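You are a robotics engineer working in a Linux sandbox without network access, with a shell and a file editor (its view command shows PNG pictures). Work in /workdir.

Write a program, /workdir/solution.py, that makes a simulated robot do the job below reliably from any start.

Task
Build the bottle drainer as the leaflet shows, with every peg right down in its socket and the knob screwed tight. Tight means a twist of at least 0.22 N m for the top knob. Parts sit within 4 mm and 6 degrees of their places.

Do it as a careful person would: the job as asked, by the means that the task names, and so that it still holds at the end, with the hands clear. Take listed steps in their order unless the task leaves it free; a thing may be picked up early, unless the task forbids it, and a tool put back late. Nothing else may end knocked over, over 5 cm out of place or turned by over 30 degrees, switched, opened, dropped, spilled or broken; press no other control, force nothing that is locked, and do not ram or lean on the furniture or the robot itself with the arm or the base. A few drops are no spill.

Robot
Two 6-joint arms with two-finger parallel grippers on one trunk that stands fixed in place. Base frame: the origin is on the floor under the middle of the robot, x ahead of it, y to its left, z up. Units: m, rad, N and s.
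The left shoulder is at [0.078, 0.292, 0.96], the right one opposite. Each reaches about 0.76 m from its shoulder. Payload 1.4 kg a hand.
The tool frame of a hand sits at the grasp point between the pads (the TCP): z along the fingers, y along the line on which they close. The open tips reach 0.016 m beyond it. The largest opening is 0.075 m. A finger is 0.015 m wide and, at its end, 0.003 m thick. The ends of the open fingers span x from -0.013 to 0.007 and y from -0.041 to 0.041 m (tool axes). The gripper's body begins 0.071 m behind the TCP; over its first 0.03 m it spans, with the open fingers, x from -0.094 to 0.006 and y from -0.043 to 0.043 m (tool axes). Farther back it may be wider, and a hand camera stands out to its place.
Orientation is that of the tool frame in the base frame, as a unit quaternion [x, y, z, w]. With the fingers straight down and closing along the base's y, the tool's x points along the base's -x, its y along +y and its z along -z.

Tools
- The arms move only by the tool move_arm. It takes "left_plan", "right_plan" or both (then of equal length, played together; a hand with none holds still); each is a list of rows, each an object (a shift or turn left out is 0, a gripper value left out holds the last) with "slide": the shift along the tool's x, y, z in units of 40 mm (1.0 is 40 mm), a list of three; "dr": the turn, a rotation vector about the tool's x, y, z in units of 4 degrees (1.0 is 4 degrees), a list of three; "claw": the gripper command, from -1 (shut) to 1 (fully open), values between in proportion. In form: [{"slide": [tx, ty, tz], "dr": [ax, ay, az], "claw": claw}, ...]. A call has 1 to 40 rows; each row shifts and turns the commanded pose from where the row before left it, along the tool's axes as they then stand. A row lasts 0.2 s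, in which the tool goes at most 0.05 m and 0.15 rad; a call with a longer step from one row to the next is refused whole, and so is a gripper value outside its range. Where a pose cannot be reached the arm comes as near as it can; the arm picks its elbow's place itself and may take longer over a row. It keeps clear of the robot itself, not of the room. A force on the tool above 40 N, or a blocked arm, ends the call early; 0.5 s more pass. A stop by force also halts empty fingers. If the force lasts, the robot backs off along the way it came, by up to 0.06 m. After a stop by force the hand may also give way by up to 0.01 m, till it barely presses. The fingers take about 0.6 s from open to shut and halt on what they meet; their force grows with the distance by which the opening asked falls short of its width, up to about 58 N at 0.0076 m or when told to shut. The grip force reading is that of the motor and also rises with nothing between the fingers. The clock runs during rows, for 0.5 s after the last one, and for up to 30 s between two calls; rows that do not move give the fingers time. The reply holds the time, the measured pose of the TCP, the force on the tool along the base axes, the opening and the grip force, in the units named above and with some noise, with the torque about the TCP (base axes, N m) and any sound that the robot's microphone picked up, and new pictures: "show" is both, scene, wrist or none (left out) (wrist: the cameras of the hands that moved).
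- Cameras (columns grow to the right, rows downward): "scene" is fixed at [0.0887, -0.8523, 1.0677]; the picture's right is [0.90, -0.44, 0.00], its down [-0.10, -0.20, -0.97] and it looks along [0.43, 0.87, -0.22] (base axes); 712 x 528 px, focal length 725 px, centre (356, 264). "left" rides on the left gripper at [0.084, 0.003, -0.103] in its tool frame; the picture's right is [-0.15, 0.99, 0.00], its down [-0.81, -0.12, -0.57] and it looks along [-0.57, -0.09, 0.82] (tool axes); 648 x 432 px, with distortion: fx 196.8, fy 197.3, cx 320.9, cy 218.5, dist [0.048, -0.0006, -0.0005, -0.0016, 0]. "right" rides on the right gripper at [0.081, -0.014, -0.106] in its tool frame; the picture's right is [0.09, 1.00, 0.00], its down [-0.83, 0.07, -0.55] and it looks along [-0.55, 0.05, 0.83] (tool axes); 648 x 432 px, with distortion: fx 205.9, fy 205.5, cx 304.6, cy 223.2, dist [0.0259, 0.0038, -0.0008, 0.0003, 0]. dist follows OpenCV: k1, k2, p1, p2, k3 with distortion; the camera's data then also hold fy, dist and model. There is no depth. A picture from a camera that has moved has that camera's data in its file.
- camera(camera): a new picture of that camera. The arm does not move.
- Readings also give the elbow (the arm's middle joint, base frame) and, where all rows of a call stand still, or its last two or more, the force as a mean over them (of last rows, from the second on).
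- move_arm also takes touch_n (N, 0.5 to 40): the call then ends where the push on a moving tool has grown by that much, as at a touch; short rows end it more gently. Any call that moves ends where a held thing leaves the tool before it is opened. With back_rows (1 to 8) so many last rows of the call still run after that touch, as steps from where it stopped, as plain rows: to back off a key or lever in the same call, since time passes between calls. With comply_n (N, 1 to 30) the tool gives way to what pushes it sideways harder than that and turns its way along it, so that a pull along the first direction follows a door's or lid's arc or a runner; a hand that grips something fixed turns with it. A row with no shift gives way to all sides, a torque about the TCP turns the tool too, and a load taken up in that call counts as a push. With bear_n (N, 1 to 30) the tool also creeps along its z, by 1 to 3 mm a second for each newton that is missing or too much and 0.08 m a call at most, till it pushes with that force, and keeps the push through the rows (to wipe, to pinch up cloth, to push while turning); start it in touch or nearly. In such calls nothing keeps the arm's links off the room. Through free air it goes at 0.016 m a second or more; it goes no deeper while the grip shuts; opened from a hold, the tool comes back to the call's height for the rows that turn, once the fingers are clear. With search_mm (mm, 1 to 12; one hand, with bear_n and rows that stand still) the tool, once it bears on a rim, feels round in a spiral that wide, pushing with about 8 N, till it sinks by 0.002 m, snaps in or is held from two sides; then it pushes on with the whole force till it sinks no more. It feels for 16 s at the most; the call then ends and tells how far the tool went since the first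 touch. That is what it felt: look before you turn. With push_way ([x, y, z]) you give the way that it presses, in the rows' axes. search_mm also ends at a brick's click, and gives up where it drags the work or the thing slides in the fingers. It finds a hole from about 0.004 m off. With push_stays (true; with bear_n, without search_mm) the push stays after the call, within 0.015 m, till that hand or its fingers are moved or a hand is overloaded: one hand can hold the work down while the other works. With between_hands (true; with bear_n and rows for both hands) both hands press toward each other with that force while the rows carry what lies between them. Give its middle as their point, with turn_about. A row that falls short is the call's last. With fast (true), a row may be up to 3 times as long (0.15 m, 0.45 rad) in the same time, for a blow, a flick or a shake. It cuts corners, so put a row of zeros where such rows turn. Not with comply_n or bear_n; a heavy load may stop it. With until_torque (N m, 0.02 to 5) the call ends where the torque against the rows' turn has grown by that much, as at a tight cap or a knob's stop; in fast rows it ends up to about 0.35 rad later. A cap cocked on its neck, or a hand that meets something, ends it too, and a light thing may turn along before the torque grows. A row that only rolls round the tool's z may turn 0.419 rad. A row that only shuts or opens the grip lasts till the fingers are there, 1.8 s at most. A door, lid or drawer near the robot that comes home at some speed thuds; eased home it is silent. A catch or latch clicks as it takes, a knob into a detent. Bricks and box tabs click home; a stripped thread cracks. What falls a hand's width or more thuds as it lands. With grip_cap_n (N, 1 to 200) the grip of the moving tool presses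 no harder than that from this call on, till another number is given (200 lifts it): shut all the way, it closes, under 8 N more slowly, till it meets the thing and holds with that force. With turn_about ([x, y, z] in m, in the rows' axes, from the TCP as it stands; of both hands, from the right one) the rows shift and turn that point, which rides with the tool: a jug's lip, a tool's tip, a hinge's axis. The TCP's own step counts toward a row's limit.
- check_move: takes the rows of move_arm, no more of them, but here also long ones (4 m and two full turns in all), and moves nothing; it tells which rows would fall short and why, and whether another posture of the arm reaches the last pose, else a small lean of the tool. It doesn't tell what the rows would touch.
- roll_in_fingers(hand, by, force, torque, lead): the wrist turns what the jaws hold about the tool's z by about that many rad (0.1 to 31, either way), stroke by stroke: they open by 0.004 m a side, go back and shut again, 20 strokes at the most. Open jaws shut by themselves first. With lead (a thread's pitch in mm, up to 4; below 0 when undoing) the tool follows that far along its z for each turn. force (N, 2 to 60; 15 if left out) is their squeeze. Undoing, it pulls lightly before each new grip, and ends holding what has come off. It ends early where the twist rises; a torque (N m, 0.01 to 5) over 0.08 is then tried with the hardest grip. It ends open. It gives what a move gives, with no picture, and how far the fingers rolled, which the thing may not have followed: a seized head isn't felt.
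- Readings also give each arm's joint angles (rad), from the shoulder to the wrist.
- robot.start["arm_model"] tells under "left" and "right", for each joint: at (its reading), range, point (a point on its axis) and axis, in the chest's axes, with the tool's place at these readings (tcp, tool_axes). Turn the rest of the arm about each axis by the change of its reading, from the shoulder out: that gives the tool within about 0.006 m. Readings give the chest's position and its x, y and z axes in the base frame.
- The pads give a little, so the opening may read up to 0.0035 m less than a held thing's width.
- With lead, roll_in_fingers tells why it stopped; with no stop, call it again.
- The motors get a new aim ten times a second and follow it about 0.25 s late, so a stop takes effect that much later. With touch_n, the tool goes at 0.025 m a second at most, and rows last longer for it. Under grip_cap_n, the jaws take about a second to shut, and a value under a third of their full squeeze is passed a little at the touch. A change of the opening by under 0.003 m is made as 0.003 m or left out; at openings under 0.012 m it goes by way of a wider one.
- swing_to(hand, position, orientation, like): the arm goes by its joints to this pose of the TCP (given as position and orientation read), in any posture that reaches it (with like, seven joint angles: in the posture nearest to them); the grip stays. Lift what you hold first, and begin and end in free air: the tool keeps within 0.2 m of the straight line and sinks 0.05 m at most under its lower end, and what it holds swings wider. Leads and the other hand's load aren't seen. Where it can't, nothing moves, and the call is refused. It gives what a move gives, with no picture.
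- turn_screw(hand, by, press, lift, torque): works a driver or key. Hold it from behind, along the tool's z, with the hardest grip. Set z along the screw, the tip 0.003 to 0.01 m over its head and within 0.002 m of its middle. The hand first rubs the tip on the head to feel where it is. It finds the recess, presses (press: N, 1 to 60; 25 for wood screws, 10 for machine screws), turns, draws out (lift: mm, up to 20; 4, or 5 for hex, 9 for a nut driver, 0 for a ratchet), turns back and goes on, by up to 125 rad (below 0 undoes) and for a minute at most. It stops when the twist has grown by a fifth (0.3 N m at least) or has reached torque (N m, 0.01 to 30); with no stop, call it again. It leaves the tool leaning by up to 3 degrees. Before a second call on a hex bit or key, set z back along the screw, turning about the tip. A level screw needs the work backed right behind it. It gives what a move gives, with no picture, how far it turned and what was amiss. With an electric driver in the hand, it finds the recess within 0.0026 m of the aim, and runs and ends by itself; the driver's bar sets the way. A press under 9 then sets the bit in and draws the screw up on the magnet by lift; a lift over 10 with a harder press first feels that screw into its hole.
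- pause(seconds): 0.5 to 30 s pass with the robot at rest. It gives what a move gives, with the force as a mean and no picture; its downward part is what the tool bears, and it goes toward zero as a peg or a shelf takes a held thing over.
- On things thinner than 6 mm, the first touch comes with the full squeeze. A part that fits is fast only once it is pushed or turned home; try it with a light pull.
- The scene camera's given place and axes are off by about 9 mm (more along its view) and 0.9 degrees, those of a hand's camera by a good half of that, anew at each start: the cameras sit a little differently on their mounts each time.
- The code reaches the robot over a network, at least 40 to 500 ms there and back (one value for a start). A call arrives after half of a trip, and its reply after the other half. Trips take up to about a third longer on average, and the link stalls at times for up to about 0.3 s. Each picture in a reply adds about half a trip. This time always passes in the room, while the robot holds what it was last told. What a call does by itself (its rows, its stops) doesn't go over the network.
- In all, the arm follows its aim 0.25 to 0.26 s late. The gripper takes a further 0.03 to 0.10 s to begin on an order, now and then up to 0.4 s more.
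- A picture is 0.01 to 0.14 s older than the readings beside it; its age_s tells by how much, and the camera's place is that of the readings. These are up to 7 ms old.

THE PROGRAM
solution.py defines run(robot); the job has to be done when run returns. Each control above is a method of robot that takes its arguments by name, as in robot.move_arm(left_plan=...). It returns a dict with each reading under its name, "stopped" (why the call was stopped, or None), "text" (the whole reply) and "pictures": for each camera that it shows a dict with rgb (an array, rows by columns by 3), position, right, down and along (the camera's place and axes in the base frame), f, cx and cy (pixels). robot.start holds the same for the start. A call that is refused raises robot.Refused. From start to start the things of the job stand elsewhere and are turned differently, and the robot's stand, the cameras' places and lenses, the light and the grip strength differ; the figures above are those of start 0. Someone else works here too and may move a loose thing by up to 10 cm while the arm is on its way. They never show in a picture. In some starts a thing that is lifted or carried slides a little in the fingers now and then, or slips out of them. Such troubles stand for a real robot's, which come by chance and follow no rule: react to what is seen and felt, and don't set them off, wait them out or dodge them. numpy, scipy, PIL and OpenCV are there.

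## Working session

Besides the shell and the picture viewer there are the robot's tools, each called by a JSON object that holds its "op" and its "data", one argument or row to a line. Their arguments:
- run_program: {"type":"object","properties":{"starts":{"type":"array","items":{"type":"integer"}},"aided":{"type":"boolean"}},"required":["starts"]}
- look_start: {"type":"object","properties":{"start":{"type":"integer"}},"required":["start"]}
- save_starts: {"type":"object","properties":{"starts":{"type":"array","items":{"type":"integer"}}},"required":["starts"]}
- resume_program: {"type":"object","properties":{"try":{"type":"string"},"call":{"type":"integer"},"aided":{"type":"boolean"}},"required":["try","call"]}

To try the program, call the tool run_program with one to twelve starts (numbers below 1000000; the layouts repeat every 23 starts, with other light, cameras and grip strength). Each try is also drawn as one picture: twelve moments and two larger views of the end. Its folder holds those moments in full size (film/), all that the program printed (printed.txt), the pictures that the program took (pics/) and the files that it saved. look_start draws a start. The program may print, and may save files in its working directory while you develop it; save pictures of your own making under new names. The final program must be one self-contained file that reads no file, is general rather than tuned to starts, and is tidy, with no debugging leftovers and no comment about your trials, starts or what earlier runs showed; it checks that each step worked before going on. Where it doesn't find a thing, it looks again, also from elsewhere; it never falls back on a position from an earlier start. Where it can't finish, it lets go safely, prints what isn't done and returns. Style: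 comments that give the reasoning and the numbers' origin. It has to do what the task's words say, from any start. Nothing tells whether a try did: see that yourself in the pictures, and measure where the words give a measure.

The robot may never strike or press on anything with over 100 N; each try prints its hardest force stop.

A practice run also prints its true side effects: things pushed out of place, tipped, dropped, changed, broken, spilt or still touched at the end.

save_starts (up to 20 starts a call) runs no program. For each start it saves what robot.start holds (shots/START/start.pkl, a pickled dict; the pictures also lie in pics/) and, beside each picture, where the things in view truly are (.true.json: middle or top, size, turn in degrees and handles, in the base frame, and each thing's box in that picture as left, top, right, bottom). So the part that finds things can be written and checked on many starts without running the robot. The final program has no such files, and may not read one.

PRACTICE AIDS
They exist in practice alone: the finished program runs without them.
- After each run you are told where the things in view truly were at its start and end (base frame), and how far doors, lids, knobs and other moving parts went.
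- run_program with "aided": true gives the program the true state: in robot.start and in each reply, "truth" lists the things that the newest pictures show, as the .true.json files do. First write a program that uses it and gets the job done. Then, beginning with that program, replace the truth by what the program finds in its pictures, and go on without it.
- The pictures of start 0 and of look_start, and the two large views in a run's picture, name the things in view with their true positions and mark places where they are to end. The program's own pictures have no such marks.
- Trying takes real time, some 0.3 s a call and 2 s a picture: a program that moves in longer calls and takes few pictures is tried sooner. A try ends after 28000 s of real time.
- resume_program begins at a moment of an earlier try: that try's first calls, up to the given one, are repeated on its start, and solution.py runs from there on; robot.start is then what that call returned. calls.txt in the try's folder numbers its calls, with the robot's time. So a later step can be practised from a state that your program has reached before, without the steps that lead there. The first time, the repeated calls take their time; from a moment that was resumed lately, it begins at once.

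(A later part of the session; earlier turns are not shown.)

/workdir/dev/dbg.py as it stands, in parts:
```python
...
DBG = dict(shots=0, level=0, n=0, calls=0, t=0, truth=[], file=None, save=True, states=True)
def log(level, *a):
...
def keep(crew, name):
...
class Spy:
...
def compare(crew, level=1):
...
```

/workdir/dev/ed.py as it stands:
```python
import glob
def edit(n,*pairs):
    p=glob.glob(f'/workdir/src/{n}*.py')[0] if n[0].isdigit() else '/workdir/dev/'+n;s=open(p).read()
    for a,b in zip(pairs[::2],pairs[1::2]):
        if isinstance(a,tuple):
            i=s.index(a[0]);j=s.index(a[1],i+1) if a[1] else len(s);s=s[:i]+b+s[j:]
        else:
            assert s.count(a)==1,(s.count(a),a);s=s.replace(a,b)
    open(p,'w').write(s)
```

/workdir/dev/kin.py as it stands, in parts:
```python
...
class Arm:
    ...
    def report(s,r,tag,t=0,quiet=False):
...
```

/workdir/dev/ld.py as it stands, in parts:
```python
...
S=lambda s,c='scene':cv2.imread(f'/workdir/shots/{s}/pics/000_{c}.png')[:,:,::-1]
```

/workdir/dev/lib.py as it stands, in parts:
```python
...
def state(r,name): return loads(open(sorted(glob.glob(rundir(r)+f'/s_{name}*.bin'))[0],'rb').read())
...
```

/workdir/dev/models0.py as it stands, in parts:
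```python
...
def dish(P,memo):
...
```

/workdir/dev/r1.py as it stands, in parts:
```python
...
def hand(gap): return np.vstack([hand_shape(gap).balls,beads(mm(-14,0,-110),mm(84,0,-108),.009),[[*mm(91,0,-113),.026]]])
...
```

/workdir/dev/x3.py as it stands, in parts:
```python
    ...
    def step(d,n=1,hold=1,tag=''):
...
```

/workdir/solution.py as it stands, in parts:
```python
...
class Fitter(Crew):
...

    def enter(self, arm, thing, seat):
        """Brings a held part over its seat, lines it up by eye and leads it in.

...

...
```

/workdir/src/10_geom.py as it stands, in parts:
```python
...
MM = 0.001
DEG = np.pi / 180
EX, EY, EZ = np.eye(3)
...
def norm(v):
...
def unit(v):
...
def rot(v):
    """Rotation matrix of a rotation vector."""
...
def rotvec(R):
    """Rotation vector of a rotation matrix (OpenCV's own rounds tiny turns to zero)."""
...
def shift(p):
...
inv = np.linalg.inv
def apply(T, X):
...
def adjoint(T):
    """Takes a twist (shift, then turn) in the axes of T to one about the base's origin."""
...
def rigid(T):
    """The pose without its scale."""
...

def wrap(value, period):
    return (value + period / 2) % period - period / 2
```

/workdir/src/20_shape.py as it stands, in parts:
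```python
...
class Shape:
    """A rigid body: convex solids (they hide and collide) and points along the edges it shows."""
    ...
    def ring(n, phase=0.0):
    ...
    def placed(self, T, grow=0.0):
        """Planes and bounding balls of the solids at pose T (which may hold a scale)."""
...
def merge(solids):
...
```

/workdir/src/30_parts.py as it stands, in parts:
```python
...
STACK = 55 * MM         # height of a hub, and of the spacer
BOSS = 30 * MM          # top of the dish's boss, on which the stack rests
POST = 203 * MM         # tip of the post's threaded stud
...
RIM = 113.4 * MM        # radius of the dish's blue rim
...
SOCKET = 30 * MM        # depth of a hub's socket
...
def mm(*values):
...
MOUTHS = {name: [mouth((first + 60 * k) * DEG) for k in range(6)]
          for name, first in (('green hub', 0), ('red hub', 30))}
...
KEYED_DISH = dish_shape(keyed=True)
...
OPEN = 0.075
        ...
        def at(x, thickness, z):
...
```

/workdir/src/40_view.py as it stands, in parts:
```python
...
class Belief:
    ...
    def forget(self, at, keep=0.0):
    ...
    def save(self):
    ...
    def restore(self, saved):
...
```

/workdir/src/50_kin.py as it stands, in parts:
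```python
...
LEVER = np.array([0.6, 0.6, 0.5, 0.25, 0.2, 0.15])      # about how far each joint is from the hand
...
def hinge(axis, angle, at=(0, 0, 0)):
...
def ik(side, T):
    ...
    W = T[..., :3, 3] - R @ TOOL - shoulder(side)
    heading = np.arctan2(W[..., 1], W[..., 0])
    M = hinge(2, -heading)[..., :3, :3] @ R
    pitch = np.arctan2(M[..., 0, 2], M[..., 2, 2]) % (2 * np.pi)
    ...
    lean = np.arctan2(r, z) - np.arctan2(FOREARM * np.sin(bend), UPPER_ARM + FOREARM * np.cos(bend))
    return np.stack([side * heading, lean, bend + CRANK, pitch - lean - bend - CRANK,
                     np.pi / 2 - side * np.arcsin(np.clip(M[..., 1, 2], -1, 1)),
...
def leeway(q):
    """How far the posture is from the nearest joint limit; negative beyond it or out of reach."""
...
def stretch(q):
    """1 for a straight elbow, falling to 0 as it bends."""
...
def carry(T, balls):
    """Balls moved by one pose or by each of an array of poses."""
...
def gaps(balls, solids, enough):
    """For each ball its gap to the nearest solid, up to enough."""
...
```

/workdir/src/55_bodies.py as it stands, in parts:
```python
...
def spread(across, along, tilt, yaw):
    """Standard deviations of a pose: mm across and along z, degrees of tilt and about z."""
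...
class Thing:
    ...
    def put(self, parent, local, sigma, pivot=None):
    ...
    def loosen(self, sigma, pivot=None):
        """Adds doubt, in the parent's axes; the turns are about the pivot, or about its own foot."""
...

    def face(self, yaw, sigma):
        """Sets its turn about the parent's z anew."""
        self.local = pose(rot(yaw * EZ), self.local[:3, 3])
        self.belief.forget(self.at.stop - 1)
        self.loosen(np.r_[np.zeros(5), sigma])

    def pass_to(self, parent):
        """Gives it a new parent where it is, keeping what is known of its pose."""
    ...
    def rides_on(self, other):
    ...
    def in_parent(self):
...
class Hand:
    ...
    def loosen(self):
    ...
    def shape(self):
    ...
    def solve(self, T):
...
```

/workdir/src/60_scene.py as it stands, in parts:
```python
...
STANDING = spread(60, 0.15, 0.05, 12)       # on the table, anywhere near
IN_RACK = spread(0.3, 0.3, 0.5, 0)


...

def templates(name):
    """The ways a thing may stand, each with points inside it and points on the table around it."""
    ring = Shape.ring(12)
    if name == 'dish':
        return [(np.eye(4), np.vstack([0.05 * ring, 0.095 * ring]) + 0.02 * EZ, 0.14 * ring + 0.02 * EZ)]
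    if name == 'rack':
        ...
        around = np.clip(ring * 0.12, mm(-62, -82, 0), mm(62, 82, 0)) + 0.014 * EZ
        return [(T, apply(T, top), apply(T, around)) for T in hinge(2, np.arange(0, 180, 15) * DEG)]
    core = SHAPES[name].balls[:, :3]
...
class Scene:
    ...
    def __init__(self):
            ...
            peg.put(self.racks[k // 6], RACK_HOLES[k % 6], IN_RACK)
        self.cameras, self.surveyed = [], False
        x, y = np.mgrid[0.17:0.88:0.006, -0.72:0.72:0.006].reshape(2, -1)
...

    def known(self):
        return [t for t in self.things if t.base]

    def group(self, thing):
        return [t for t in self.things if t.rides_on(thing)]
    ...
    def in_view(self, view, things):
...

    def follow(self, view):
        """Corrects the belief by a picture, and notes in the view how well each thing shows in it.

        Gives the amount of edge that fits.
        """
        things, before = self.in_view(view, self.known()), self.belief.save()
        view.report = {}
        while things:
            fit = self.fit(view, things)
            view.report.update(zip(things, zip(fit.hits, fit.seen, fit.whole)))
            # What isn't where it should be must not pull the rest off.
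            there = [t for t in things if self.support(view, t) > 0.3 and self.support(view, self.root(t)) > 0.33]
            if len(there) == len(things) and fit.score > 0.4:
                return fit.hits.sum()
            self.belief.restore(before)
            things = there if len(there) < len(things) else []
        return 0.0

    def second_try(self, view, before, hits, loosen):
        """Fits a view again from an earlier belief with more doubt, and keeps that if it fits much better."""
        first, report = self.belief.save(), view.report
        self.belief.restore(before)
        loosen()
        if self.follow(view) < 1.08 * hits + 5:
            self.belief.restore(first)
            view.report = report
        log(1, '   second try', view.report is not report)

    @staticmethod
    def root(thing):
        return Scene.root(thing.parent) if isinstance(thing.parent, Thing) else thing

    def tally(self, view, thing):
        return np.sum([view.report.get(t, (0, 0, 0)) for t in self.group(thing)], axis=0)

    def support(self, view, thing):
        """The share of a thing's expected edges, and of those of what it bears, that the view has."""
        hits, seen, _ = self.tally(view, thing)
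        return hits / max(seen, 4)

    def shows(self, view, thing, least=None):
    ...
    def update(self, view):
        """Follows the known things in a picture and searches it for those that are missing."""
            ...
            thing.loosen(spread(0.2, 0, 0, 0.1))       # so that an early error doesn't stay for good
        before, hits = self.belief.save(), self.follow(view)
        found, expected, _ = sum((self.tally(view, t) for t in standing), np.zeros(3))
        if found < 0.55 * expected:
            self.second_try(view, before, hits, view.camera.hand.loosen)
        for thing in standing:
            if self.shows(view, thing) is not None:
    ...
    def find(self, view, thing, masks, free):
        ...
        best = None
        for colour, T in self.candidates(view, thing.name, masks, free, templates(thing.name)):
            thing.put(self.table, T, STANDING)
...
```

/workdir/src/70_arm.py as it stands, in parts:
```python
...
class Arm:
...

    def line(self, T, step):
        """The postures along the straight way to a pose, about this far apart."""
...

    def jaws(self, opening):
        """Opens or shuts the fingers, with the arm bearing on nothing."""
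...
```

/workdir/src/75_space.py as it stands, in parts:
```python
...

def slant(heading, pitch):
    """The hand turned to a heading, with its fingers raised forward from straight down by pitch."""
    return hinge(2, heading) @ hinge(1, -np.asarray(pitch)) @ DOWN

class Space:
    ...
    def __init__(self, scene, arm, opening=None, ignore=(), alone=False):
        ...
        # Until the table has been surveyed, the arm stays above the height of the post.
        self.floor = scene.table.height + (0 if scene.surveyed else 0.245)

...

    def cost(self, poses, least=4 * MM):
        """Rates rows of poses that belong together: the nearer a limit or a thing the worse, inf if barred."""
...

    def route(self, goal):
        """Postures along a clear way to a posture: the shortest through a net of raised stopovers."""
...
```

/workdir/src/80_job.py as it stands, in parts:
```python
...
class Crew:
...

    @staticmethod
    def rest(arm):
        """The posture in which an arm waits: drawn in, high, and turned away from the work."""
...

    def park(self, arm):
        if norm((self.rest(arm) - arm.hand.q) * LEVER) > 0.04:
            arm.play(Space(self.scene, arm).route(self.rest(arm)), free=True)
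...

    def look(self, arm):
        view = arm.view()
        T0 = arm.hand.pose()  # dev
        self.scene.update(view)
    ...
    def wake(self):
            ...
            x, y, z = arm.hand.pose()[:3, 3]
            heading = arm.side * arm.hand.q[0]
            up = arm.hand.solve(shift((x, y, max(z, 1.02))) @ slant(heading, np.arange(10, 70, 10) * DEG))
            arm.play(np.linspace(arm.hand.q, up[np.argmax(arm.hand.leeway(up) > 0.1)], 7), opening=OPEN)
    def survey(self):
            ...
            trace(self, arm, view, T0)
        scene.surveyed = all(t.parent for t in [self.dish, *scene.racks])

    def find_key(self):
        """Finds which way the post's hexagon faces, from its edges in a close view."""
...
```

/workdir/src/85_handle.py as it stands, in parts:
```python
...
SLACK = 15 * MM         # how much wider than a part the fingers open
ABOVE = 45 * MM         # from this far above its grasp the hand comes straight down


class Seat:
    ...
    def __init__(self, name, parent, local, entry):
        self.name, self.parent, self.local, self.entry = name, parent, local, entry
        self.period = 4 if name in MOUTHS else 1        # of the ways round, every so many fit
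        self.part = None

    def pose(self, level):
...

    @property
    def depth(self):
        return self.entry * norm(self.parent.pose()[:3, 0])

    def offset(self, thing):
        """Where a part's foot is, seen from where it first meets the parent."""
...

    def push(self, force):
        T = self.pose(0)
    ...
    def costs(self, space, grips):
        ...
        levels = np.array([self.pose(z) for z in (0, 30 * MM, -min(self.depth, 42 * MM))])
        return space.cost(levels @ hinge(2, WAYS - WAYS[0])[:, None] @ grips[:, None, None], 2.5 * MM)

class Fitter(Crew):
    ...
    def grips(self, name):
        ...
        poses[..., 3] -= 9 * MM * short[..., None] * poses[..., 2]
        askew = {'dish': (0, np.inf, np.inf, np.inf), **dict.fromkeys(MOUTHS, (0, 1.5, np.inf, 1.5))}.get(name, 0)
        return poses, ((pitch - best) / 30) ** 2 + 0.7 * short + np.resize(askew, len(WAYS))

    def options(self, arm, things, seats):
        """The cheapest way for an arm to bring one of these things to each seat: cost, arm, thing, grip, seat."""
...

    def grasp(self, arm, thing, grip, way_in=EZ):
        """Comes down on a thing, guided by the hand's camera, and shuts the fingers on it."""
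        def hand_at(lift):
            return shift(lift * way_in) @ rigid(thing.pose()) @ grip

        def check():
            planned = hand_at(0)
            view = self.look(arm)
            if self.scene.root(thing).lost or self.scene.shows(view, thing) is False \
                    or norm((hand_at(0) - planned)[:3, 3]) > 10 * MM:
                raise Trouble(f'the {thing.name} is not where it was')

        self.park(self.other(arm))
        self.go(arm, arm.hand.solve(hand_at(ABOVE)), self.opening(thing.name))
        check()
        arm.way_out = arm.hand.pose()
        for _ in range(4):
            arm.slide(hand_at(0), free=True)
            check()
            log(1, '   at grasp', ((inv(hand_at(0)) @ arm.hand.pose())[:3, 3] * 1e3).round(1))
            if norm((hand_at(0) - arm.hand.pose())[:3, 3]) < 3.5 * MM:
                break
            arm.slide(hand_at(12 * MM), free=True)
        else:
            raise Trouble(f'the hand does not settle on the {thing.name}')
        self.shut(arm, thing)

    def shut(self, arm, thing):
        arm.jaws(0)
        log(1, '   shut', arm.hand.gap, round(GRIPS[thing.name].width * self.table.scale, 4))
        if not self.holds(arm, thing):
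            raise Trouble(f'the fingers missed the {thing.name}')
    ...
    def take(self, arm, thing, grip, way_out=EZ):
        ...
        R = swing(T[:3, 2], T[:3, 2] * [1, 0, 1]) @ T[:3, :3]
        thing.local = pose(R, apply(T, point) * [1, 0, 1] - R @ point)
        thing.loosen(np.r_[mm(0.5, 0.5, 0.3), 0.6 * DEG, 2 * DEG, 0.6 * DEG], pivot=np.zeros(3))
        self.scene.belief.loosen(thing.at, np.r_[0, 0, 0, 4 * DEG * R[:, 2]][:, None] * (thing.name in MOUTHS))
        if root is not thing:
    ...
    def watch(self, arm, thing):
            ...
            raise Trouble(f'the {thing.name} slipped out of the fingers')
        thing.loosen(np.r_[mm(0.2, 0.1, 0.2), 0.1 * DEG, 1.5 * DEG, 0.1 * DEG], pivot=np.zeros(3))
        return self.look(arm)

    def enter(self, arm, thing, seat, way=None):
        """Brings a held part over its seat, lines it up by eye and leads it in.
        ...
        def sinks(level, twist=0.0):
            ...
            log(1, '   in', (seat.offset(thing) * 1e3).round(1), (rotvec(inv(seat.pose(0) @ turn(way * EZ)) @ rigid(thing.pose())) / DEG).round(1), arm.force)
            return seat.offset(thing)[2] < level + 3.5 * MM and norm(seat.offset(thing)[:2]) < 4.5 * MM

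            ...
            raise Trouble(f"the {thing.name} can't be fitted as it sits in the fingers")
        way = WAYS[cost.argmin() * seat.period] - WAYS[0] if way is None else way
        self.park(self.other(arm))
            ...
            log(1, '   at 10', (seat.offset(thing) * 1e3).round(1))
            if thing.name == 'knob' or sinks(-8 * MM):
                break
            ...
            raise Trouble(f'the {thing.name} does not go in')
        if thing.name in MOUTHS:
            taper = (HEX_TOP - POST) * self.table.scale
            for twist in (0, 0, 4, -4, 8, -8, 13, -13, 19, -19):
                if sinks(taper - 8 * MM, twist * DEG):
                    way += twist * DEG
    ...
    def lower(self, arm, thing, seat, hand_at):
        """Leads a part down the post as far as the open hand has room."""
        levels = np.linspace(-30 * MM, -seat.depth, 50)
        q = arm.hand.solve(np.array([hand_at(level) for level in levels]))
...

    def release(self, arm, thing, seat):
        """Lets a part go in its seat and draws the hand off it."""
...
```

```bash
cd /workdir/dev && python - <<'E'
from ed import edit
edit('55',("    def face(self","    def pass_to"),'''    def face(self, yaw, sigma):
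        """Sets its turn about the parent's z anew."""
        self.local = pose(rot(yaw * EZ), self.local[:3, 3])
        self.belief.forget(self.at.stop - 1)
        self.loosen(np.r_[np.zeros(5), sigma])

''')
edit('10',"def wrap(",'''def heading(T):
    """How far a pose is turned about z."""
    return np.arctan2(T[1, 0], T[0, 0])


def wrap(''')
edit('50',"    heading = np.arctan2(W[..., 1], W[..., 0])\n    M = hinge(2, -heading)","    bearing = np.arctan2(W[..., 1], W[..., 0])\n    M = hinge(2, -bearing)","[side * heading,","[side * bearing,")
edit('60',"def templates(name):","def templates(thing):","    ring = Shape.ring(12)\n    if name == 'dish':\n        return [(np.eye(4), np.vstack([0.05 * ring, 0.095 * ring]) + 0.02 * EZ, 0.14 * ring + 0.02 * EZ)]",
'''    name, ring = thing.name, Shape.ring(12)
    if name == 'dish':
        return [(T, np.vstack([0.05 * ring, 0.095 * ring]) + 0.02 * EZ, 0.14 * ring + 0.02 * EZ)
                for T in hinge(2, heading(thing.local) + np.array([0, -20, 20] if thing.parent else [0]) * DEG)]''',
"np.arange(0, 180, 15) * DEG)]","np.arange(0, 360, 15) * DEG)]","templates(thing.name)","templates(thing)",
"        self.cameras, self.surveyed = [], False","        self.cameras = []",
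"    def known(self):",'''    @property
    def surveyed(self):
        return all(t.parent for t in [self.dish, *self.racks])

    def known(self):''',
("    def follow(self","    @staticmethod\n    def root"),'''    def follow(self, view):
        """Corrects the belief by a picture, and notes in the view how well each thing shows in it."""
        things, before = self.in_view(view, self.known()), self.belief.save()
        view.report, view.fitted = {}, []
        while things:
            fit = self.fit(view, things)
            view.report.update(zip(things, zip(fit.hits, fit.seen, fit.whole)))
            # What isn't where it should be must not pull the rest off.
            there = [t for t in things if self.support(view, t) > 0.3 and self.support(view, self.root(t)) > 0.33]
            if len(there) == len(things) and fit.score > 0.4:
                view.fitted = things
                return
            self.belief.restore(before)
            things = there if len(there) < len(things) else []

    def second_try(self, view, before, things, loosen):
        """Fits a view again from an earlier belief with more doubt; keeps that if these things fit much better."""
        def hits():
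            return sum(view.report[t][0] for t in things if t in view.fitted)

        first, notes, to_beat = self.belief.save(), (view.report, view.fitted), 1.08 * hits() + 3
        self.belief.restore(before)
        loosen()
        self.follow(view)
        log(1, '   second try', len(things), hits() > to_beat, round(hits()), round(to_beat))
        if hits() < to_beat:
            self.belief.restore(first)
            view.report, view.fitted = notes

    def likeliest(self, view, thing, choices, put, span):
        """Puts a thing in each of several ways, and keeps the one that fits the picture best."""
        before, trials = self.belief.save(), []
        for choice in choices:
            put(choice)
            fit = self.fit(view, self.group(thing), span)
            trials.append((fit.hits.sum() - 0.3 * fit.seen.sum(), thing.local, self.belief.save()))
            self.belief.restore(before)
        log(1, '   likeliest', thing.name, [round(t[0]) for t in trials])
        _, thing.local, after = max(trials, key=lambda trial: trial[0])
        self.belief.restore(after)

''',
"        before, hits = self.belief.save(), self.follow(view)\n","        before = self.belief.save()\n        self.follow(view)\n",
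"            self.second_try(view, before, hits, view.camera.hand.loosen)\n",'''            self.second_try(view, before, self.things, view.camera.hand.loosen)
        for thing in self.things:
            if thing.parent is view.camera.hand:
                self.second_try(view, before, [thing], lambda: thing.loosen(SLID, pivot=np.zeros(3)))
''',"IN_RACK = spread(0.3, 0.3, 0.5, 0)","IN_RACK = spread(0.3, 0.3, 0.5, 0)\nSLID = np.r_[mm(4, 0.3, 4), np.array([1.5, 8, 1.5]) * DEG]      # between the pads, in the tool's axes")
edit('70',("    def line(self","    def jaws"),'''    def follow(self, poses, **how):
        path = self.hand.solve(poses)
        if self.hand.leeway(path).min() < -0.03:
            raise Trouble(f"the way is beyond the {self.name} arm's reach")
        self.play(path, **how)

    def slide(self, T, step=6 * MM, **how):
        """Goes straight to a pose, about this far in each row."""
        start = self.hand.pose()
        move, spin = T[:3, 3] - start[:3, 3], rotvec(T @ inv(start))
        n = int(np.ceil((norm(move) + 0.1 * norm(spin)) / step + 1e-6))
        self.follow(np.array([pose(rot(k * spin) @ start[:3, :3], start[:3, 3] + k * move)
                              for k in np.arange(1, n + 1) / n]), **how)

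''')
edit('75',"def slant(heading, pitch):","def slant(bearing, pitch):","The hand turned to a heading,","The hand turned to a bearing,","hinge(2, heading) @","hinge(2, bearing) @",
("    def cost(self","    def route"),'''    def cost(self, poses, least=0.0):
        """Rates rows of poses that belong together: the nearer a limit or a thing the worse, inf if barred."""
        q = self.hand.solve(poses)
        ok, cost = leeway(q).min(-1) > 0, np.full(q.shape[:-2], np.inf)
        if ok.any():
            q = q[ok]
            room, clear, stretched = self.hand.leeway(q).min(-1), self.clearance(q).min(-1), stretch(q).max(-1)
            twisted = norm(q[:, 0, 4:] - [np.pi / 2, 0]) ** 2
            cramped = np.exp(-np.maximum(clear, 0) / 0.006)
            cost[ok] = np.where((room > self.LEEWAY) & (clear > least),
                                0.25 * twisted + 2 * np.exp(-room / 0.1) + 3 * stretched + 10 * stretched ** 2
                                + 3 * cramped + 6 * cramped ** 4, np.inf)
        return cost

''')
edit('80',"            heading = arm.side * arm.hand.q[0]\n","            bearing = arm.side * arm.hand.q[0]\n","slant(heading, np.arange","slant(bearing, np.arange",
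"        scene.surveyed = all(t.parent for t in [self.dish, *scene.racks])\n","",
"    def look(self, arm):\n        view = arm.view()\n","    def look(self, arm, view=None):\n        view = view or arm.view()\n",
("    def find_key",None),'''    def seek(self, things):
        """Looks for any one of these things: where it was last, then over the whole table from three angles."""
        last = [(*t.pose()[:2, 3], 25, aside) for t in things[:1] if t.parent for aside in (0, 40)]
        table = [(x, side * y, pitch + raised, turned - side * aside) for raised, turned in ((0, 0), (15, 45), (15, -45))
                 for side in (1, -1) for x, y, pitch, aside in self.SURVEY]
        for x, y, pitch, aside in last + table:
            if any(self.scene.located(t) for t in things):
                return
            point = np.array([x, y, self.table.height])
            self.look_at(self.nearest(point)[0], point, 0.3, pitch * DEG, aside * DEG)
        raise Trouble(f"the {things[0].name} can't be found")

    def find_key(self):
        """Finds which way the post's hexagon faces, from its edges in a close view."""
        for thing in [self.dish, *self.scene.racks]:
            self.seek([thing])
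        point = apply(self.dish.pose(), 0.13 * EZ)
        view = self.look_at(self.nearest(point)[0], point, 0.14, 45 * DEG)
        if not self.scene.shows(view, self.dish):
            raise Trouble('the dish is not where it was')
        self.dish.shape = KEYED_DISH
        self.scene.likeliest(view, self.dish, np.arange(0, 60, 10) * DEG, lambda yaw: self.dish.face(yaw, 10 * DEG), 0)
''')
edit('60',"    def group(self, thing):",'''    def located(self, thing):
        return thing.base is not None and not self.root(thing).lost

    def group(self, thing):''')
edit('85',"        self.period = 4 if name in MOUTHS else 1        # of the ways round, every so many fit\n",
'''        self.period = 4 if name in MOUTHS else 1        # of the ways round, every so many fit
        self.sweep = 5 if name == 'knob' and entry else 0       # and by so many it is then turned in
''',
"        return space.cost(levels @ hinge(2, WAYS - WAYS[0])[:, None] @ grips[:, None, None], 2.5 * MM)",
'''        cost = space.cost(levels @ hinge(2, WAYS - WAYS[0])[:, None] @ grips[:, None, None])
        return np.max([np.roll(cost, k, 1) for k in range(self.sweep + 1)], axis=0)


Option = collections.namedtuple('Option', 'cost arm thing grip seat')''',
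"(0, 1.5, np.inf, 1.5)","(0, 0.7, np.inf, 0.7)",
("    def options(self","    def grasp("),'''    def taking(self, arm, thing, ignore=()):
        """How hard each grip is to reach on a thing where it is."""
        grips, against = self.grips(thing.name)
        space = Space(self.scene, arm, self.opening(thing.name), [thing, *ignore], alone=True)
        return against + space.cost(LIFTS @ rigid(thing.pose()) @ grips[:, :, None])

    def options(self, things, seats, ignore=()):
        """For each seat, the easiest way to bring one of these things to it."""
        grips, best = self.grips(things[0].name)[0], {}
        for arm in self.arms:
            taking = np.array([self.taking(arm, thing, ignore) for thing in things])
            space = Space(self.scene, arm, self.opening(things[0].name), [*things, *ignore], alone=True)
            for seat in seats if np.isfinite(taking.min()) else ():
                fitting = seat.costs(space, grips[:, 0]).reshape(len(grips), -1, seat.period).min(1)
                cost = taking + np.tile(fitting, len(WAYS) // seat.period) + 0.3 * self.parked(arm)
                k, i, j = np.unravel_index(cost.argmin(), cost.shape)
                if seat not in best or cost.min() < best[seat].cost:
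                    best[seat] = Option(cost.min(), arm, things[k], grips[i, j], seat)
        return [best.get(seat, Option(np.inf, None, None, None, seat)) for seat in seats]

''',
"ABOVE = 45 * MM         # from this far above its grasp the hand comes straight down\n","ABOVE = 45 * MM         # from this far above its grasp the hand comes straight down\nLIFTS = np.array([shift(z * EZ) for z in (0, ABOVE / 2, ABOVE)])\n",
"        thing.local = pose(R, apply(T, point)","        if thing.name in MOUTHS:\n            R = R @ rot(wrap(np.arctan2(R[1, 1], R[1, 0]), 60 * DEG) * EZ)\n        thing.local = pose(R, apply(T, point)",
"4 * DEG * R[:, 2]","3 * DEG * R[:, 2]",
"0.1 * DEG, 1.5 * DEG, 0.1 * DEG], pivot","0.1 * DEG, (1.5 if thing.name == 'peg' else 0.4) * DEG, 0.1 * DEG], pivot",
"    def enter(self, arm, thing, seat, way=None):","    def enter(self, arm, thing, seat):",
" - WAYS[0] if way is None else way"," - WAYS[0]",
"            if thing.name == 'knob' or sinks(-8 * MM):","            if seat.entry < 10 * MM or sinks(-8 * MM):",
"        if thing.name in MOUTHS:\n            taper","        if thing.name in MOUTHS and seat.entry:\n            taper",
"if sinks(taper - 8 * MM, twist * DEG):","if sinks(taper - 10 * MM, twist * DEG):",
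"return seat.offset(thing)[2] < level + 3.5 * MM and","return seat.offset(thing)[2] < level + 4.5 * MM and",
"levels = np.linspace(-30 * MM, -seat.depth, 50)","levels = np.linspace(-min(30 * MM, seat.depth), -seat.depth, 50)",
("    def release(self",None),'''    def release(self, arm, thing, seat, proud=0.0):
        """Lets a part go in its seat, looks how it has settled, and draws the hand off it."""
        T, axis = inv(seat.pose(0)) @ rigid(thing.pose()), seat.pose(0)[:3, 2]
        arm.bear(0)
        arm.way_out = shift(max(ABOVE, -20 * MM - T[2, 3]) * axis) @ arm.hand.pose()
        seat.put(thing, heading(T) - wrap(heading(T), 60 * DEG), proud)
        arm.jaws(self.opening(thing.name))
        self.scene.root(thing).loosen(spread(1.5, 0, 0, 1.5))
        view = self.look(arm)
        log(1, '   proud', round(seat.proud * 1e3, 1), self.scene.shows(view, thing))
        compare(self)
        self.back_off(arm)
        return view
''',
"    def push(self, force):",'''    def put(self, thing, yaw, proud):
        self.part = thing
        thing.put(self.parent, self.local @ pose(rot(yaw * EZ), proud * EZ), np.zeros(6))
        sigma = spread(0.3, 4 if self.entry else 0.15, 0.7, 2.5 * (thing.name in MOUTHS))
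        thing.belief.loosen(thing.at, adjoint(pose(self.local[:3, :3])) * sigma)

    @property
    def proud(self):
        """How far its part is from being right down."""
        return self.offset(self.part)[2] + self.depth

    def push(self, force):''')
edit('80',"    def park(self, arm):\n        if norm((self.rest(arm) - arm.hand.q) * LEVER) > 0.04:",'''    def parked(self, arm):
        return norm((self.rest(arm) - arm.hand.q) * LEVER) < 0.04

    def park(self, arm):
        if not self.parked(arm):''')
E
cat > ../src/88_turn.py <<'E'
# ---------------------------------------------------------------- turning the knob and the dish
# The hand can't point straight down at the post's height, so it can't turn the knob by its wrist
# alone: the whole hand swings round the post instead.

STROKE = 120 * DEG      # about the most that an arm can swing round the post
STILL = np.zeros(3)
TIGHT = 0.5             # N m: the 0.22 asked for, and twice the 0.13 that the joints' friction can feign
NEAREST = 0.46          # with its middle no nearer than this x, the dish is clear of the table's edge


class Turner(Fitter):
    """Screws the knob, and turns or shifts the whole drainer to bring a seat within easy reach."""

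    def arc(self, T, spin, move=STILL, steps=None):
        """The poses of something that goes round the post by spin while the post shifts by move."""
        k = np.linspace(0, 1, steps or 2 + int(abs(spin) / 0.11 + norm(move) / 0.005))
        foot = shift(self.dish.pose()[:3, 3])
        about = foot @ hinge(2, k * spin) @ inv(foot)
        about[:, :3, 3] += k[:, None] * move
        return about @ T[..., None, :, :]

    def plan_swing(self, handle, spin, move=STILL):
        """The arm and the grip on the handle that suit a swing best, and the share of it that they manage."""
        grips, plans = self.grips(handle.name)[0], []
        for arm in self.arms:
            taking = self.taking(arm, handle) + 0.3 * self.parked(arm)
            space = Space(self.scene, arm, self.opening(handle.name), self.scene.group(self.dish), alone=True)
            for share in (1, 0.75, 0.5, 0.3):
                poses = self.arc(rigid(handle.pose()) @ grips, share * spin, share * move, 5)
                cost = taking + space.cost(np.concatenate([LIFTS[-1] @ poses[:, :, -1:], poses], axis=2))
                plans.append((cost.min() - 4 * np.log(share), arm, grips.reshape(-1, 4, 4)[cost.argmin()], share))
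        cost, arm, grip, share = min(plans, key=lambda plan: plan[0])
        log(1, '   swing plan', handle.name, round(spin / DEG), move, arm.name, round(cost, 1), share, round(np.arccos(-grip[2, 2]) / DEG))
        if np.isinf(cost):
            raise Trouble(f"no hand can swing the {handle.name}")
        return arm, grip, share

    def let_go(self, arm, handle, spins):
        """Opens the fingers after a swing, and finds by which of these angles the dish has turned."""
        arm.jaws(self.opening(handle.name))
        view, yaw = arm.view(), heading(self.dish.in_parent())
        self.dish.loosen(spread(3, 0, 0, 0))
        for hub in (self.scene.green, self.scene.red):
            if hub.parent is self.dish and len(spins) > 1:
                hub.loosen(spread(0.3, 0, 0.3, 2))      # the play on the hexagon
        self.scene.likeliest(view, self.dish, spins, lambda spin: self.dish.face(yaw + spin, 5 * DEG), 15)
        view = self.look(arm, view)
        log(1, '   turned', round(wrap(heading(self.dish.in_parent()) - yaw, 2 * np.pi) / DEG), self.dish.pose()[:2, 3])
        compare(self)
        return view

    def swing(self, arm, spin, move, wrenches):
        """Swings a hand that grips the drainer on its axis; the dish goes where the hand goes."""
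        start = arm.hand.pose()
        held = apply(inv(start), [*self.dish.pose()[:2, 3], start[2, 3]])
        try:
            arm.follow(self.arc(start, spin, move)[1:], wrenches=wrenches)
        finally:
            arm.way_out = LIFTS[-1] @ arm.hand.pose()
        log(1, '   swung', arm.force, arm.torque, arm.hand.gap)
        return (apply(arm.hand.pose(), held) - apply(start, held)) * [1, 1, 0]

    def start_knob(self, arm, knob, seat, hand_at):
        """Presses the knob on the stud and turns it; then tries with a light pull whether it has caught."""
        arm.slide(hand_at(MM), 2.5 * MM)
        arm.slide(hand_at(-MM), MM, wrenches=seat.push(3))
        log(1, '   on stud', (seat.offset(knob) * 1e3).round(1), arm.force)
        self.swing(arm, -seat.sweep * 15 * DEG, STILL, seat.push(4))
        level = seat.offset(knob)[2]
        arm.slide(shift(8 * MM * EZ) @ arm.hand.pose(), 2 * MM)
        log(1, '   pulled', round((seat.offset(knob)[2] - level) * 1e3, 1), arm.force)
        if seat.offset(knob)[2] > level + 4 * MM:
            raise Trouble('the knob has not caught the thread')

    def tighten(self, seat):
        """Screws the knob down stroke by stroke, till it is so tight that the dish turns along."""
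        knob = seat.part
        arm, grip, share = self.plan_swing(knob, -STROKE)
        spin, levels = -share * STROKE, []
        self.grasp(arm, knob, grip)
        while True:
            slipped = self.swing(arm, spin, STILL, seat.push(2))
            twist = arm.torque[2]
            knob.loosen(spread(0.1, 1, 0, 0))
            if twist > 0.25:
                self.dish.local = shift(slipped) @ self.dish.local
            self.let_go(arm, knob, np.linspace(0, spin, 13 if twist > 0.25 else 1))
            levels.append(seat.proud)
            log(1, '   knob', len(levels), round(seat.proud * 1e3, 1), twist)
            if twist > TIGHT:
                break
            # The thread takes it down by 1.25 mm a turn, through the 8 mm of the stud.
            if len(levels) * -spin > 10 * 2 * np.pi:
                raise Trouble('the knob does not get tight')
            arm.follow(self.arc(rigid(knob.pose()) @ grip, spin)[-2::-1], free=True)
            self.close_in(arm, knob, lambda lift: shift(lift * EZ) @ rigid(knob.pose()) @ grip)
        self.back_off(arm)
        if seat.proud > 3.5 * MM:
            raise Trouble('the knob is stuck above the red hub')

    def shove(self, handle, spin, move):
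        """Turns the drainer clockwise, which keeps the knob tight, and shifts it."""
        arm, grip, share = self.plan_swing(handle, spin, move)
        self.grasp(arm, handle, grip)
        # On the table it resists with about 7 N or 0.7 N m; a pull upward takes some of that away.
        lift = 0 if handle.name in MOUTHS else 7
        drag = unit(np.r_[move, 0.1 * spin])
        load = wrench(5 * drag[:3] + lift * EZ, arm.hand.pose()[:3, 3] + share * move / 2, 0.5 * drag[3] * EZ)
        self.dish.local = shift(self.swing(arm, share * spin, share * move, load)) @ self.dish.local
        self.let_go(arm, handle, np.linspace(share * spin, 0, 1 + int(abs(share * spin) / (10 * DEG))))
        self.back_off(arm)

    def free_moves(self):
        """The shifts of the dish, toward the robot or aside, for which there is room."""
        scene, here = self.scene, self.dish.pose()[:3, 3]
        solids = merge(t.shape.placed(t.pose()) for t in scene.known() if not t.rides_on(self.dish))
        rim = carry(self.dish.pose(), np.c_[RIM * Shape.ring(48) + 0.022 * EZ, np.full(48, 3 * MM)])
        least = min(8 * MM, gaps(rim, solids, 0.03).min())
        for way in Shape.ring(16)[4:13]:
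            for move in way * np.arange(0.02, 0.15, 0.02)[:, None]:
                if (here + move)[0] < min(NEAREST, here[0] - MM) or gaps(rim + [*move, 0], solids, 0.03).min() < least:
                    break
                yield move

    def better_place(self, things, seats, cost):
        """A turn (for pegs) or shift of the drainer after which the next part is much easier to fit, or None."""
        if things[0].name == 'peg':
            changes = [(-spin, STILL) for spin in np.arange(30, 360, 30) * DEG]
        else:
            changes = [(0.0, move) for move in self.free_moves()]
        moved = [Seat(s.name, self.table, inv(self.table.pose()) @ self.arc(s.pose(-s.depth), *change, 2)[1], s.depth)
                 for change in changes for s in seats]
        costs = np.reshape([o.cost for o in self.options(things, moved, self.scene.group(self.dish))], (-1, len(seats)))
        merit = [np.exp(-c - 0.2 * abs(spin) - 12 * norm(move)).sum() * (c.min() < cost - 1)
                 for c, (spin, move) in zip(costs, changes)]
        log(1, '   better place', np.round(merit, 2))
        return changes[np.argmax(merit)] if any(merit) else None
E
cat > ../src/90_main.py <<'E'
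# ---------------------------------------------------------------- the job

DOWN_ENOUGH = 2.8 * MM      # 4 mm are allowed, and the pictures tell a part's height to about 1 mm


class Job(Turner):
    """Works through the leaflet's steps; each step goes on from whatever state a mishap has left."""

    def __init__(self, robot):
        super().__init__(robot)
        scene = self.scene
        self.stack = {part: Seat(part.name, self.dish, shift((BOSS + k * STACK) * EZ), POST - BOSS - k * STACK)
                      for k, part in enumerate([scene.green, scene.spacer, scene.red, scene.knob])}
        self.sockets = {hub: [Seat('peg', hub, T @ shift(-SOCKET * EZ), SOCKET) for T in MOUTHS[hub.name]]
                        for hub in (scene.green, scene.red)}
        self.spots = []     # places on the table from which parts were taken
        self.home = None    # where the dish is meant to stand

    def steps(self):
        def part(thing):
            return [(f'fit the {thing.name}', lambda: self.fill([self.stack[thing]], 1))]

        def pegs(hub):
            return [(f'fit peg {n} in the {hub.name}', functools.partial(self.fill, self.sockets[hub], n))
                    for n in range(1, 7)]

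        scene = self.scene
        return [('raise the hands', self.wake), ('look over the table', self.survey), ('find the post', self.find_key),
                *part(scene.green), *pegs(scene.green), *part(scene.spacer), *part(scene.red), *part(scene.knob),
                ('screw the knob tight', lambda: self.tighten(self.stack[scene.knob])), *pegs(scene.red)]

    def held(self):
        return next(((arm, t) for arm in self.arms for t in self.scene.things if t.parent is arm.hand), None)

    def loose(self, name):
        return [t for t in self.scene.things if t.name == name and not t.rides_on(self.dish)]

    def in_the_way(self, pegs):
        """Those of the pegs that keep the hands from a part that comes later."""
        for part, seat in reversed(self.stack.items()):
            if part.parent is self.table:
                (now,), (free,) = self.options([part], [seat], [self.dish]), self.options([part], [seat], [self.dish, *pegs])
                log(1, '   way', part.name, round(now.cost, 1), round(free.cost, 1))
                if now.cost > free.cost + 2:
                    space = Space(self.scene, free.arm, self.opening(part.name))
                    balls = space.spheres(free.arm.hand.solve(LIFTS @ rigid(part.pose()) @ free.grip))
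                    return [p for p in pegs if gaps(balls, p.shape.placed(p.pose()), 0.03).min() < 12 * MM]
        return []

    def fetch(self, seats):
        """Takes a part for one of these seats, after turning or shifting the drainer if need be."""
        scene = self.scene
        for moves_left in range(4, -1, -1):
            self.seek([self.dish])
            self.seek(self.loose(seats[0].name))
            things = [t for t in self.loose(seats[0].name) if scene.located(t)]
            if seats[0].name == 'peg':
                things = self.in_the_way(things) or things
            options = self.options(things, seats)
            best = min(options, key=lambda option: option.cost)
            log(1, '   costs', [round(o.cost, 1) for o in options], best.arm and (best.arm.name, round(np.arccos(-best.grip[2, 2]) / DEG)))
            change = moves_left and best.cost > 1.6 and self.better_place(things, seats, best.cost)
            if not change:
                break
            spin, move = change
            here = self.dish.pose()[:3, 3]
            if self.home is None or move.any() or norm(self.home - here) > 0.025:
                self.home = here + move
            handle = next(t for t in (scene.knob, scene.red, self.dish) if t.rides_on(self.dish))
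            self.shove(handle, max(spin, -STROKE), (self.home - here) * [1, 1, 0])
        if np.isinf(best.cost):
            raise Trouble(f'no hand can bring the {things[0].name} to its seat')
        if best.thing.parent is self.table:
            self.spots.append(best.thing.in_parent())
        self.take(best.arm, best.thing, best.grip)

    def easiest(self, arm, thing, seats):
        space = Space(self.scene, arm, self.opening(thing.name), [thing], alone=True)
        return min(seats, key=lambda seat: seat.costs(space, inv(thing.in_parent())[None])[0, ::seat.period].min())

    def fill(self, seats, count):
        """Fits one more part, unless so many of these seats are filled already, and checks that all are down."""
        free = [seat for seat in seats if not seat.part]
        if len(seats) - len(free) < count:
            if not self.held():
                self.fetch(free)
            arm, thing = self.held()
            seat = self.easiest(arm, thing, free)
            finish = {'peg': self.press_home, 'knob': self.start_knob}.get(thing.name, self.lower)
            finish(arm, thing, seat, self.enter(arm, thing, seat))
            self.release(arm, thing, seat, seat.entry * (thing.name == 'knob'))

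    def recover(self):
        """Frees the hands after a mishap; a part that is still held stays held."""
        for arm in self.arms:
            thing = next((t for t in self.scene.things if t.parent is arm.hand), None)
            if thing and not self.holds(arm, thing):
                thing.parent = thing = None
                arm.bear(0)
            if not thing and arm.opening == 0:
                arm.jaws(min(OPEN, arm.hand.gap + SLACK))
            self.back_off(arm)

    def persist(self, what, step, attempts=6):
        """Tries a step till it works."""
        for attempt in range(attempts):
            try:
                keep(self, '%03d' % DBG['calls'])
                self.recover()
                step()
                log(1, 'done', what, DBG['t'])
                return True
            except (Trouble, np.linalg.LinAlgError) as why:
                print(f'Trying to {what}: {why}.')
                log(1, 'TROUBLE', what, why, 'P', DBG['n'], 'c', DBG['calls'], traceback.format_exc()[-400:])
        return False

    def clear_away(self):
        for arm in self.arms:
            self.park(arm)


def run(robot):
    robot = Spy(robot)  # dev
    job = Job(robot)
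    steps = job.steps()
    while steps and job.persist(*steps[0]):
        steps.pop(0)
    job.persist('clear the hands away', job.clear_away)
    print('Not done: ' + '; '.join(what for what, _ in steps) if steps else 'The drainer is built.')
E
python - <<'E'
from ed import edit
edit('85',("    def grasp(self","    def shut("),'''    def grasp(self, arm, thing, grip, way_in=EZ):
        """Comes down on a thing, guided by the hand's camera, and shuts the fingers on it."""
        def hand_at(lift):
            return shift(lift * way_in) @ rigid(thing.pose()) @ grip

        self.park(self.other(arm))
        self.go(arm, arm.hand.solve(hand_at(ABOVE)), self.opening(thing.name))
        self.confirm(arm, thing, hand_at)
        arm.way_out = arm.hand.pose()
        arm.slide(hand_at(0), free=True)
        self.close_in(arm, thing, hand_at)

    def confirm(self, arm, thing, hand_at):
        planned = hand_at(0)
        view = self.look(arm)
        if not self.scene.located(thing) or self.scene.shows(view, thing, 0.3) is False \\
                or norm((hand_at(0) - planned)[:3, 3]) > 10 * MM or norm(rotvec(hand_at(0) @ inv(planned))) > 0.2:
            raise Trouble(f'the {thing.name} is not where it was')

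    def close_in(self, arm, thing, hand_at):
        """Shuts the fingers once a picture shows them to stand right."""
        for _ in range(5):
            self.confirm(arm, thing, hand_at)
            log(1, '   at grasp', ((inv(hand_at(0)) @ arm.hand.pose())[:3, 3] * 1e3).round(1))
            if norm((hand_at(0) - arm.hand.pose())[:3, 3]) < 3.5 * MM:
                return self.shut(arm, thing)
            arm.slide(hand_at(12 * MM), free=True)
            arm.slide(hand_at(0), free=True)
        raise Trouble(f'the hand does not settle on the {thing.name}')

''')
edit('88',"            self.close_in(arm, knob,","            arm.way_out = LIFTS[-1] @ arm.hand.pose()\n            self.close_in(arm, knob,")
edit('75',"self.floor = scene.table.height + (0 if scene.surveyed else 0.245)","self.floor = scene.table.height + (0 if scene.surveyed else 0.245)")
edit('60','''    @property
    def surveyed(self):
        return all(t.parent for t in [self.dish, *self.racks])

''','',"        self.cameras = []","        self.cameras, self.surveyed = [], False")
edit('80',"            self.seek([thing])\n","            self.seek([thing])\n        self.scene.surveyed = True\n")
E
cd .. && python dev/build.py dev && cd dev && cat > t1.py <<'E'
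from lib import *
import cProfile
DBG['level']=1
for r in ('016_1','016_6'):
    c=state(r,'p0');c.__class__=Job;S=c.scene;self=c;scene=S
    self.stack = {part: Seat(part.name, self.dish, shift((BOSS + k * STACK) * EZ), POST - BOSS - k * STACK) for k, part in enumerate([scene.green, scene.spacer, scene.red, scene.knob])}
    self.sockets = {hub: [Seat('peg', hub, T @ shift(-SOCKET * EZ), SOCKET) for T in MOUTHS[hub.name]] for hub in (scene.green, scene.red)}
    t=time.time();w=c.in_the_way(S.pegs);print([S.pegs.index(p) for p in w],time.time()-t)
    t=time.time();o=c.options(w or S.pegs,c.sockets[S.green]);print([(round(x.cost,1),x.arm and x.arm.name) for x in o],time.time()-t)
    far=[x.seat for x in o if x.cost>2]
    t=time.time();print(c.better_place(w or S.pegs,far,5),time.time()-t)
    t=time.time();c.plan_swing(S.dish,-STROKE);print(time.time()-t)
    t=time.time();print(c.better_place([S.spacer],[c.stack[S.spacer]],5),time.time()-t)
E
OMP_NUM_THREADS=1 python t1.py
```

```text
2188 lines
   way knob 10.9 0.9
[6, 7, 8, 10, 11] 0.3202245235443115
[(np.float64(inf), 'right'), (np.float64(3.4), 'right'), (np.float64(0.6), 'right'), (np.float64(0.5), 'right'), (np.float64(0.5), 'right'), (np.float64(1.0), 'right')] 0.599384069442749
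   better place [0.07 0.31 0.48 0.64 0.71 0.64 0.58 0.51 0.32 0.21 0.07]
(np.float64(-2.6179938779914944), array([0., 0., 0.])) 0.6526784896850586
   swing plan dish -120 [0. 0. 0.] right 1.4 1 50
0.17632794380187988
   better place [0.5  0.4  0.51 0.41 0.32 0.51 0.41 0.32 0.25 0.51 0.41 0.32 0.51 0.41 0.49 0.4  0.32 0.46 0.37 0.29 0.22 0.4  0.29 0.22 0.15 0.07 0.37 0.25 0.1  0.03]
(0.0, array([-0.014,  0.014,  0.   ])) 0.5060956478118896
   way knob 1.6 1.5
   way red hub 4.7 4.7
   way spacer 0.1 0.1
[] 0.5939311981201172
[(np.float64(1.7), 'right'), (np.float64(3.2), 'left'), (np.float64(0.6), 'left'), (np.float64(0.5), 'left'), (np.float64(0.6), 'left'), (np.float64(0.9), 'right')] 1.2480347156524658
   better place [0.03 0.16 0.3  0.28 0.29 0.3  0.29 0.26 0.22 0.19 0.11]
(np.float64(-1.5707963267948966), array([0., 0., 0.])) 1.096545934677124
   swing plan dish -120 [0. 0. 0.] left 3.1 0.5 40
0.22765374183654785
   better place [0.72 0.57 0.72 0.57 0.72 0.57 0.72 0.57 0.72 0.57 0.72 0.57 0.72 0.57 0.72 0.56 0.44 0.71 0.55 0.41]
(0.0, array([-0.008,  0.018,  0.   ])) 1.3838403224945068
```

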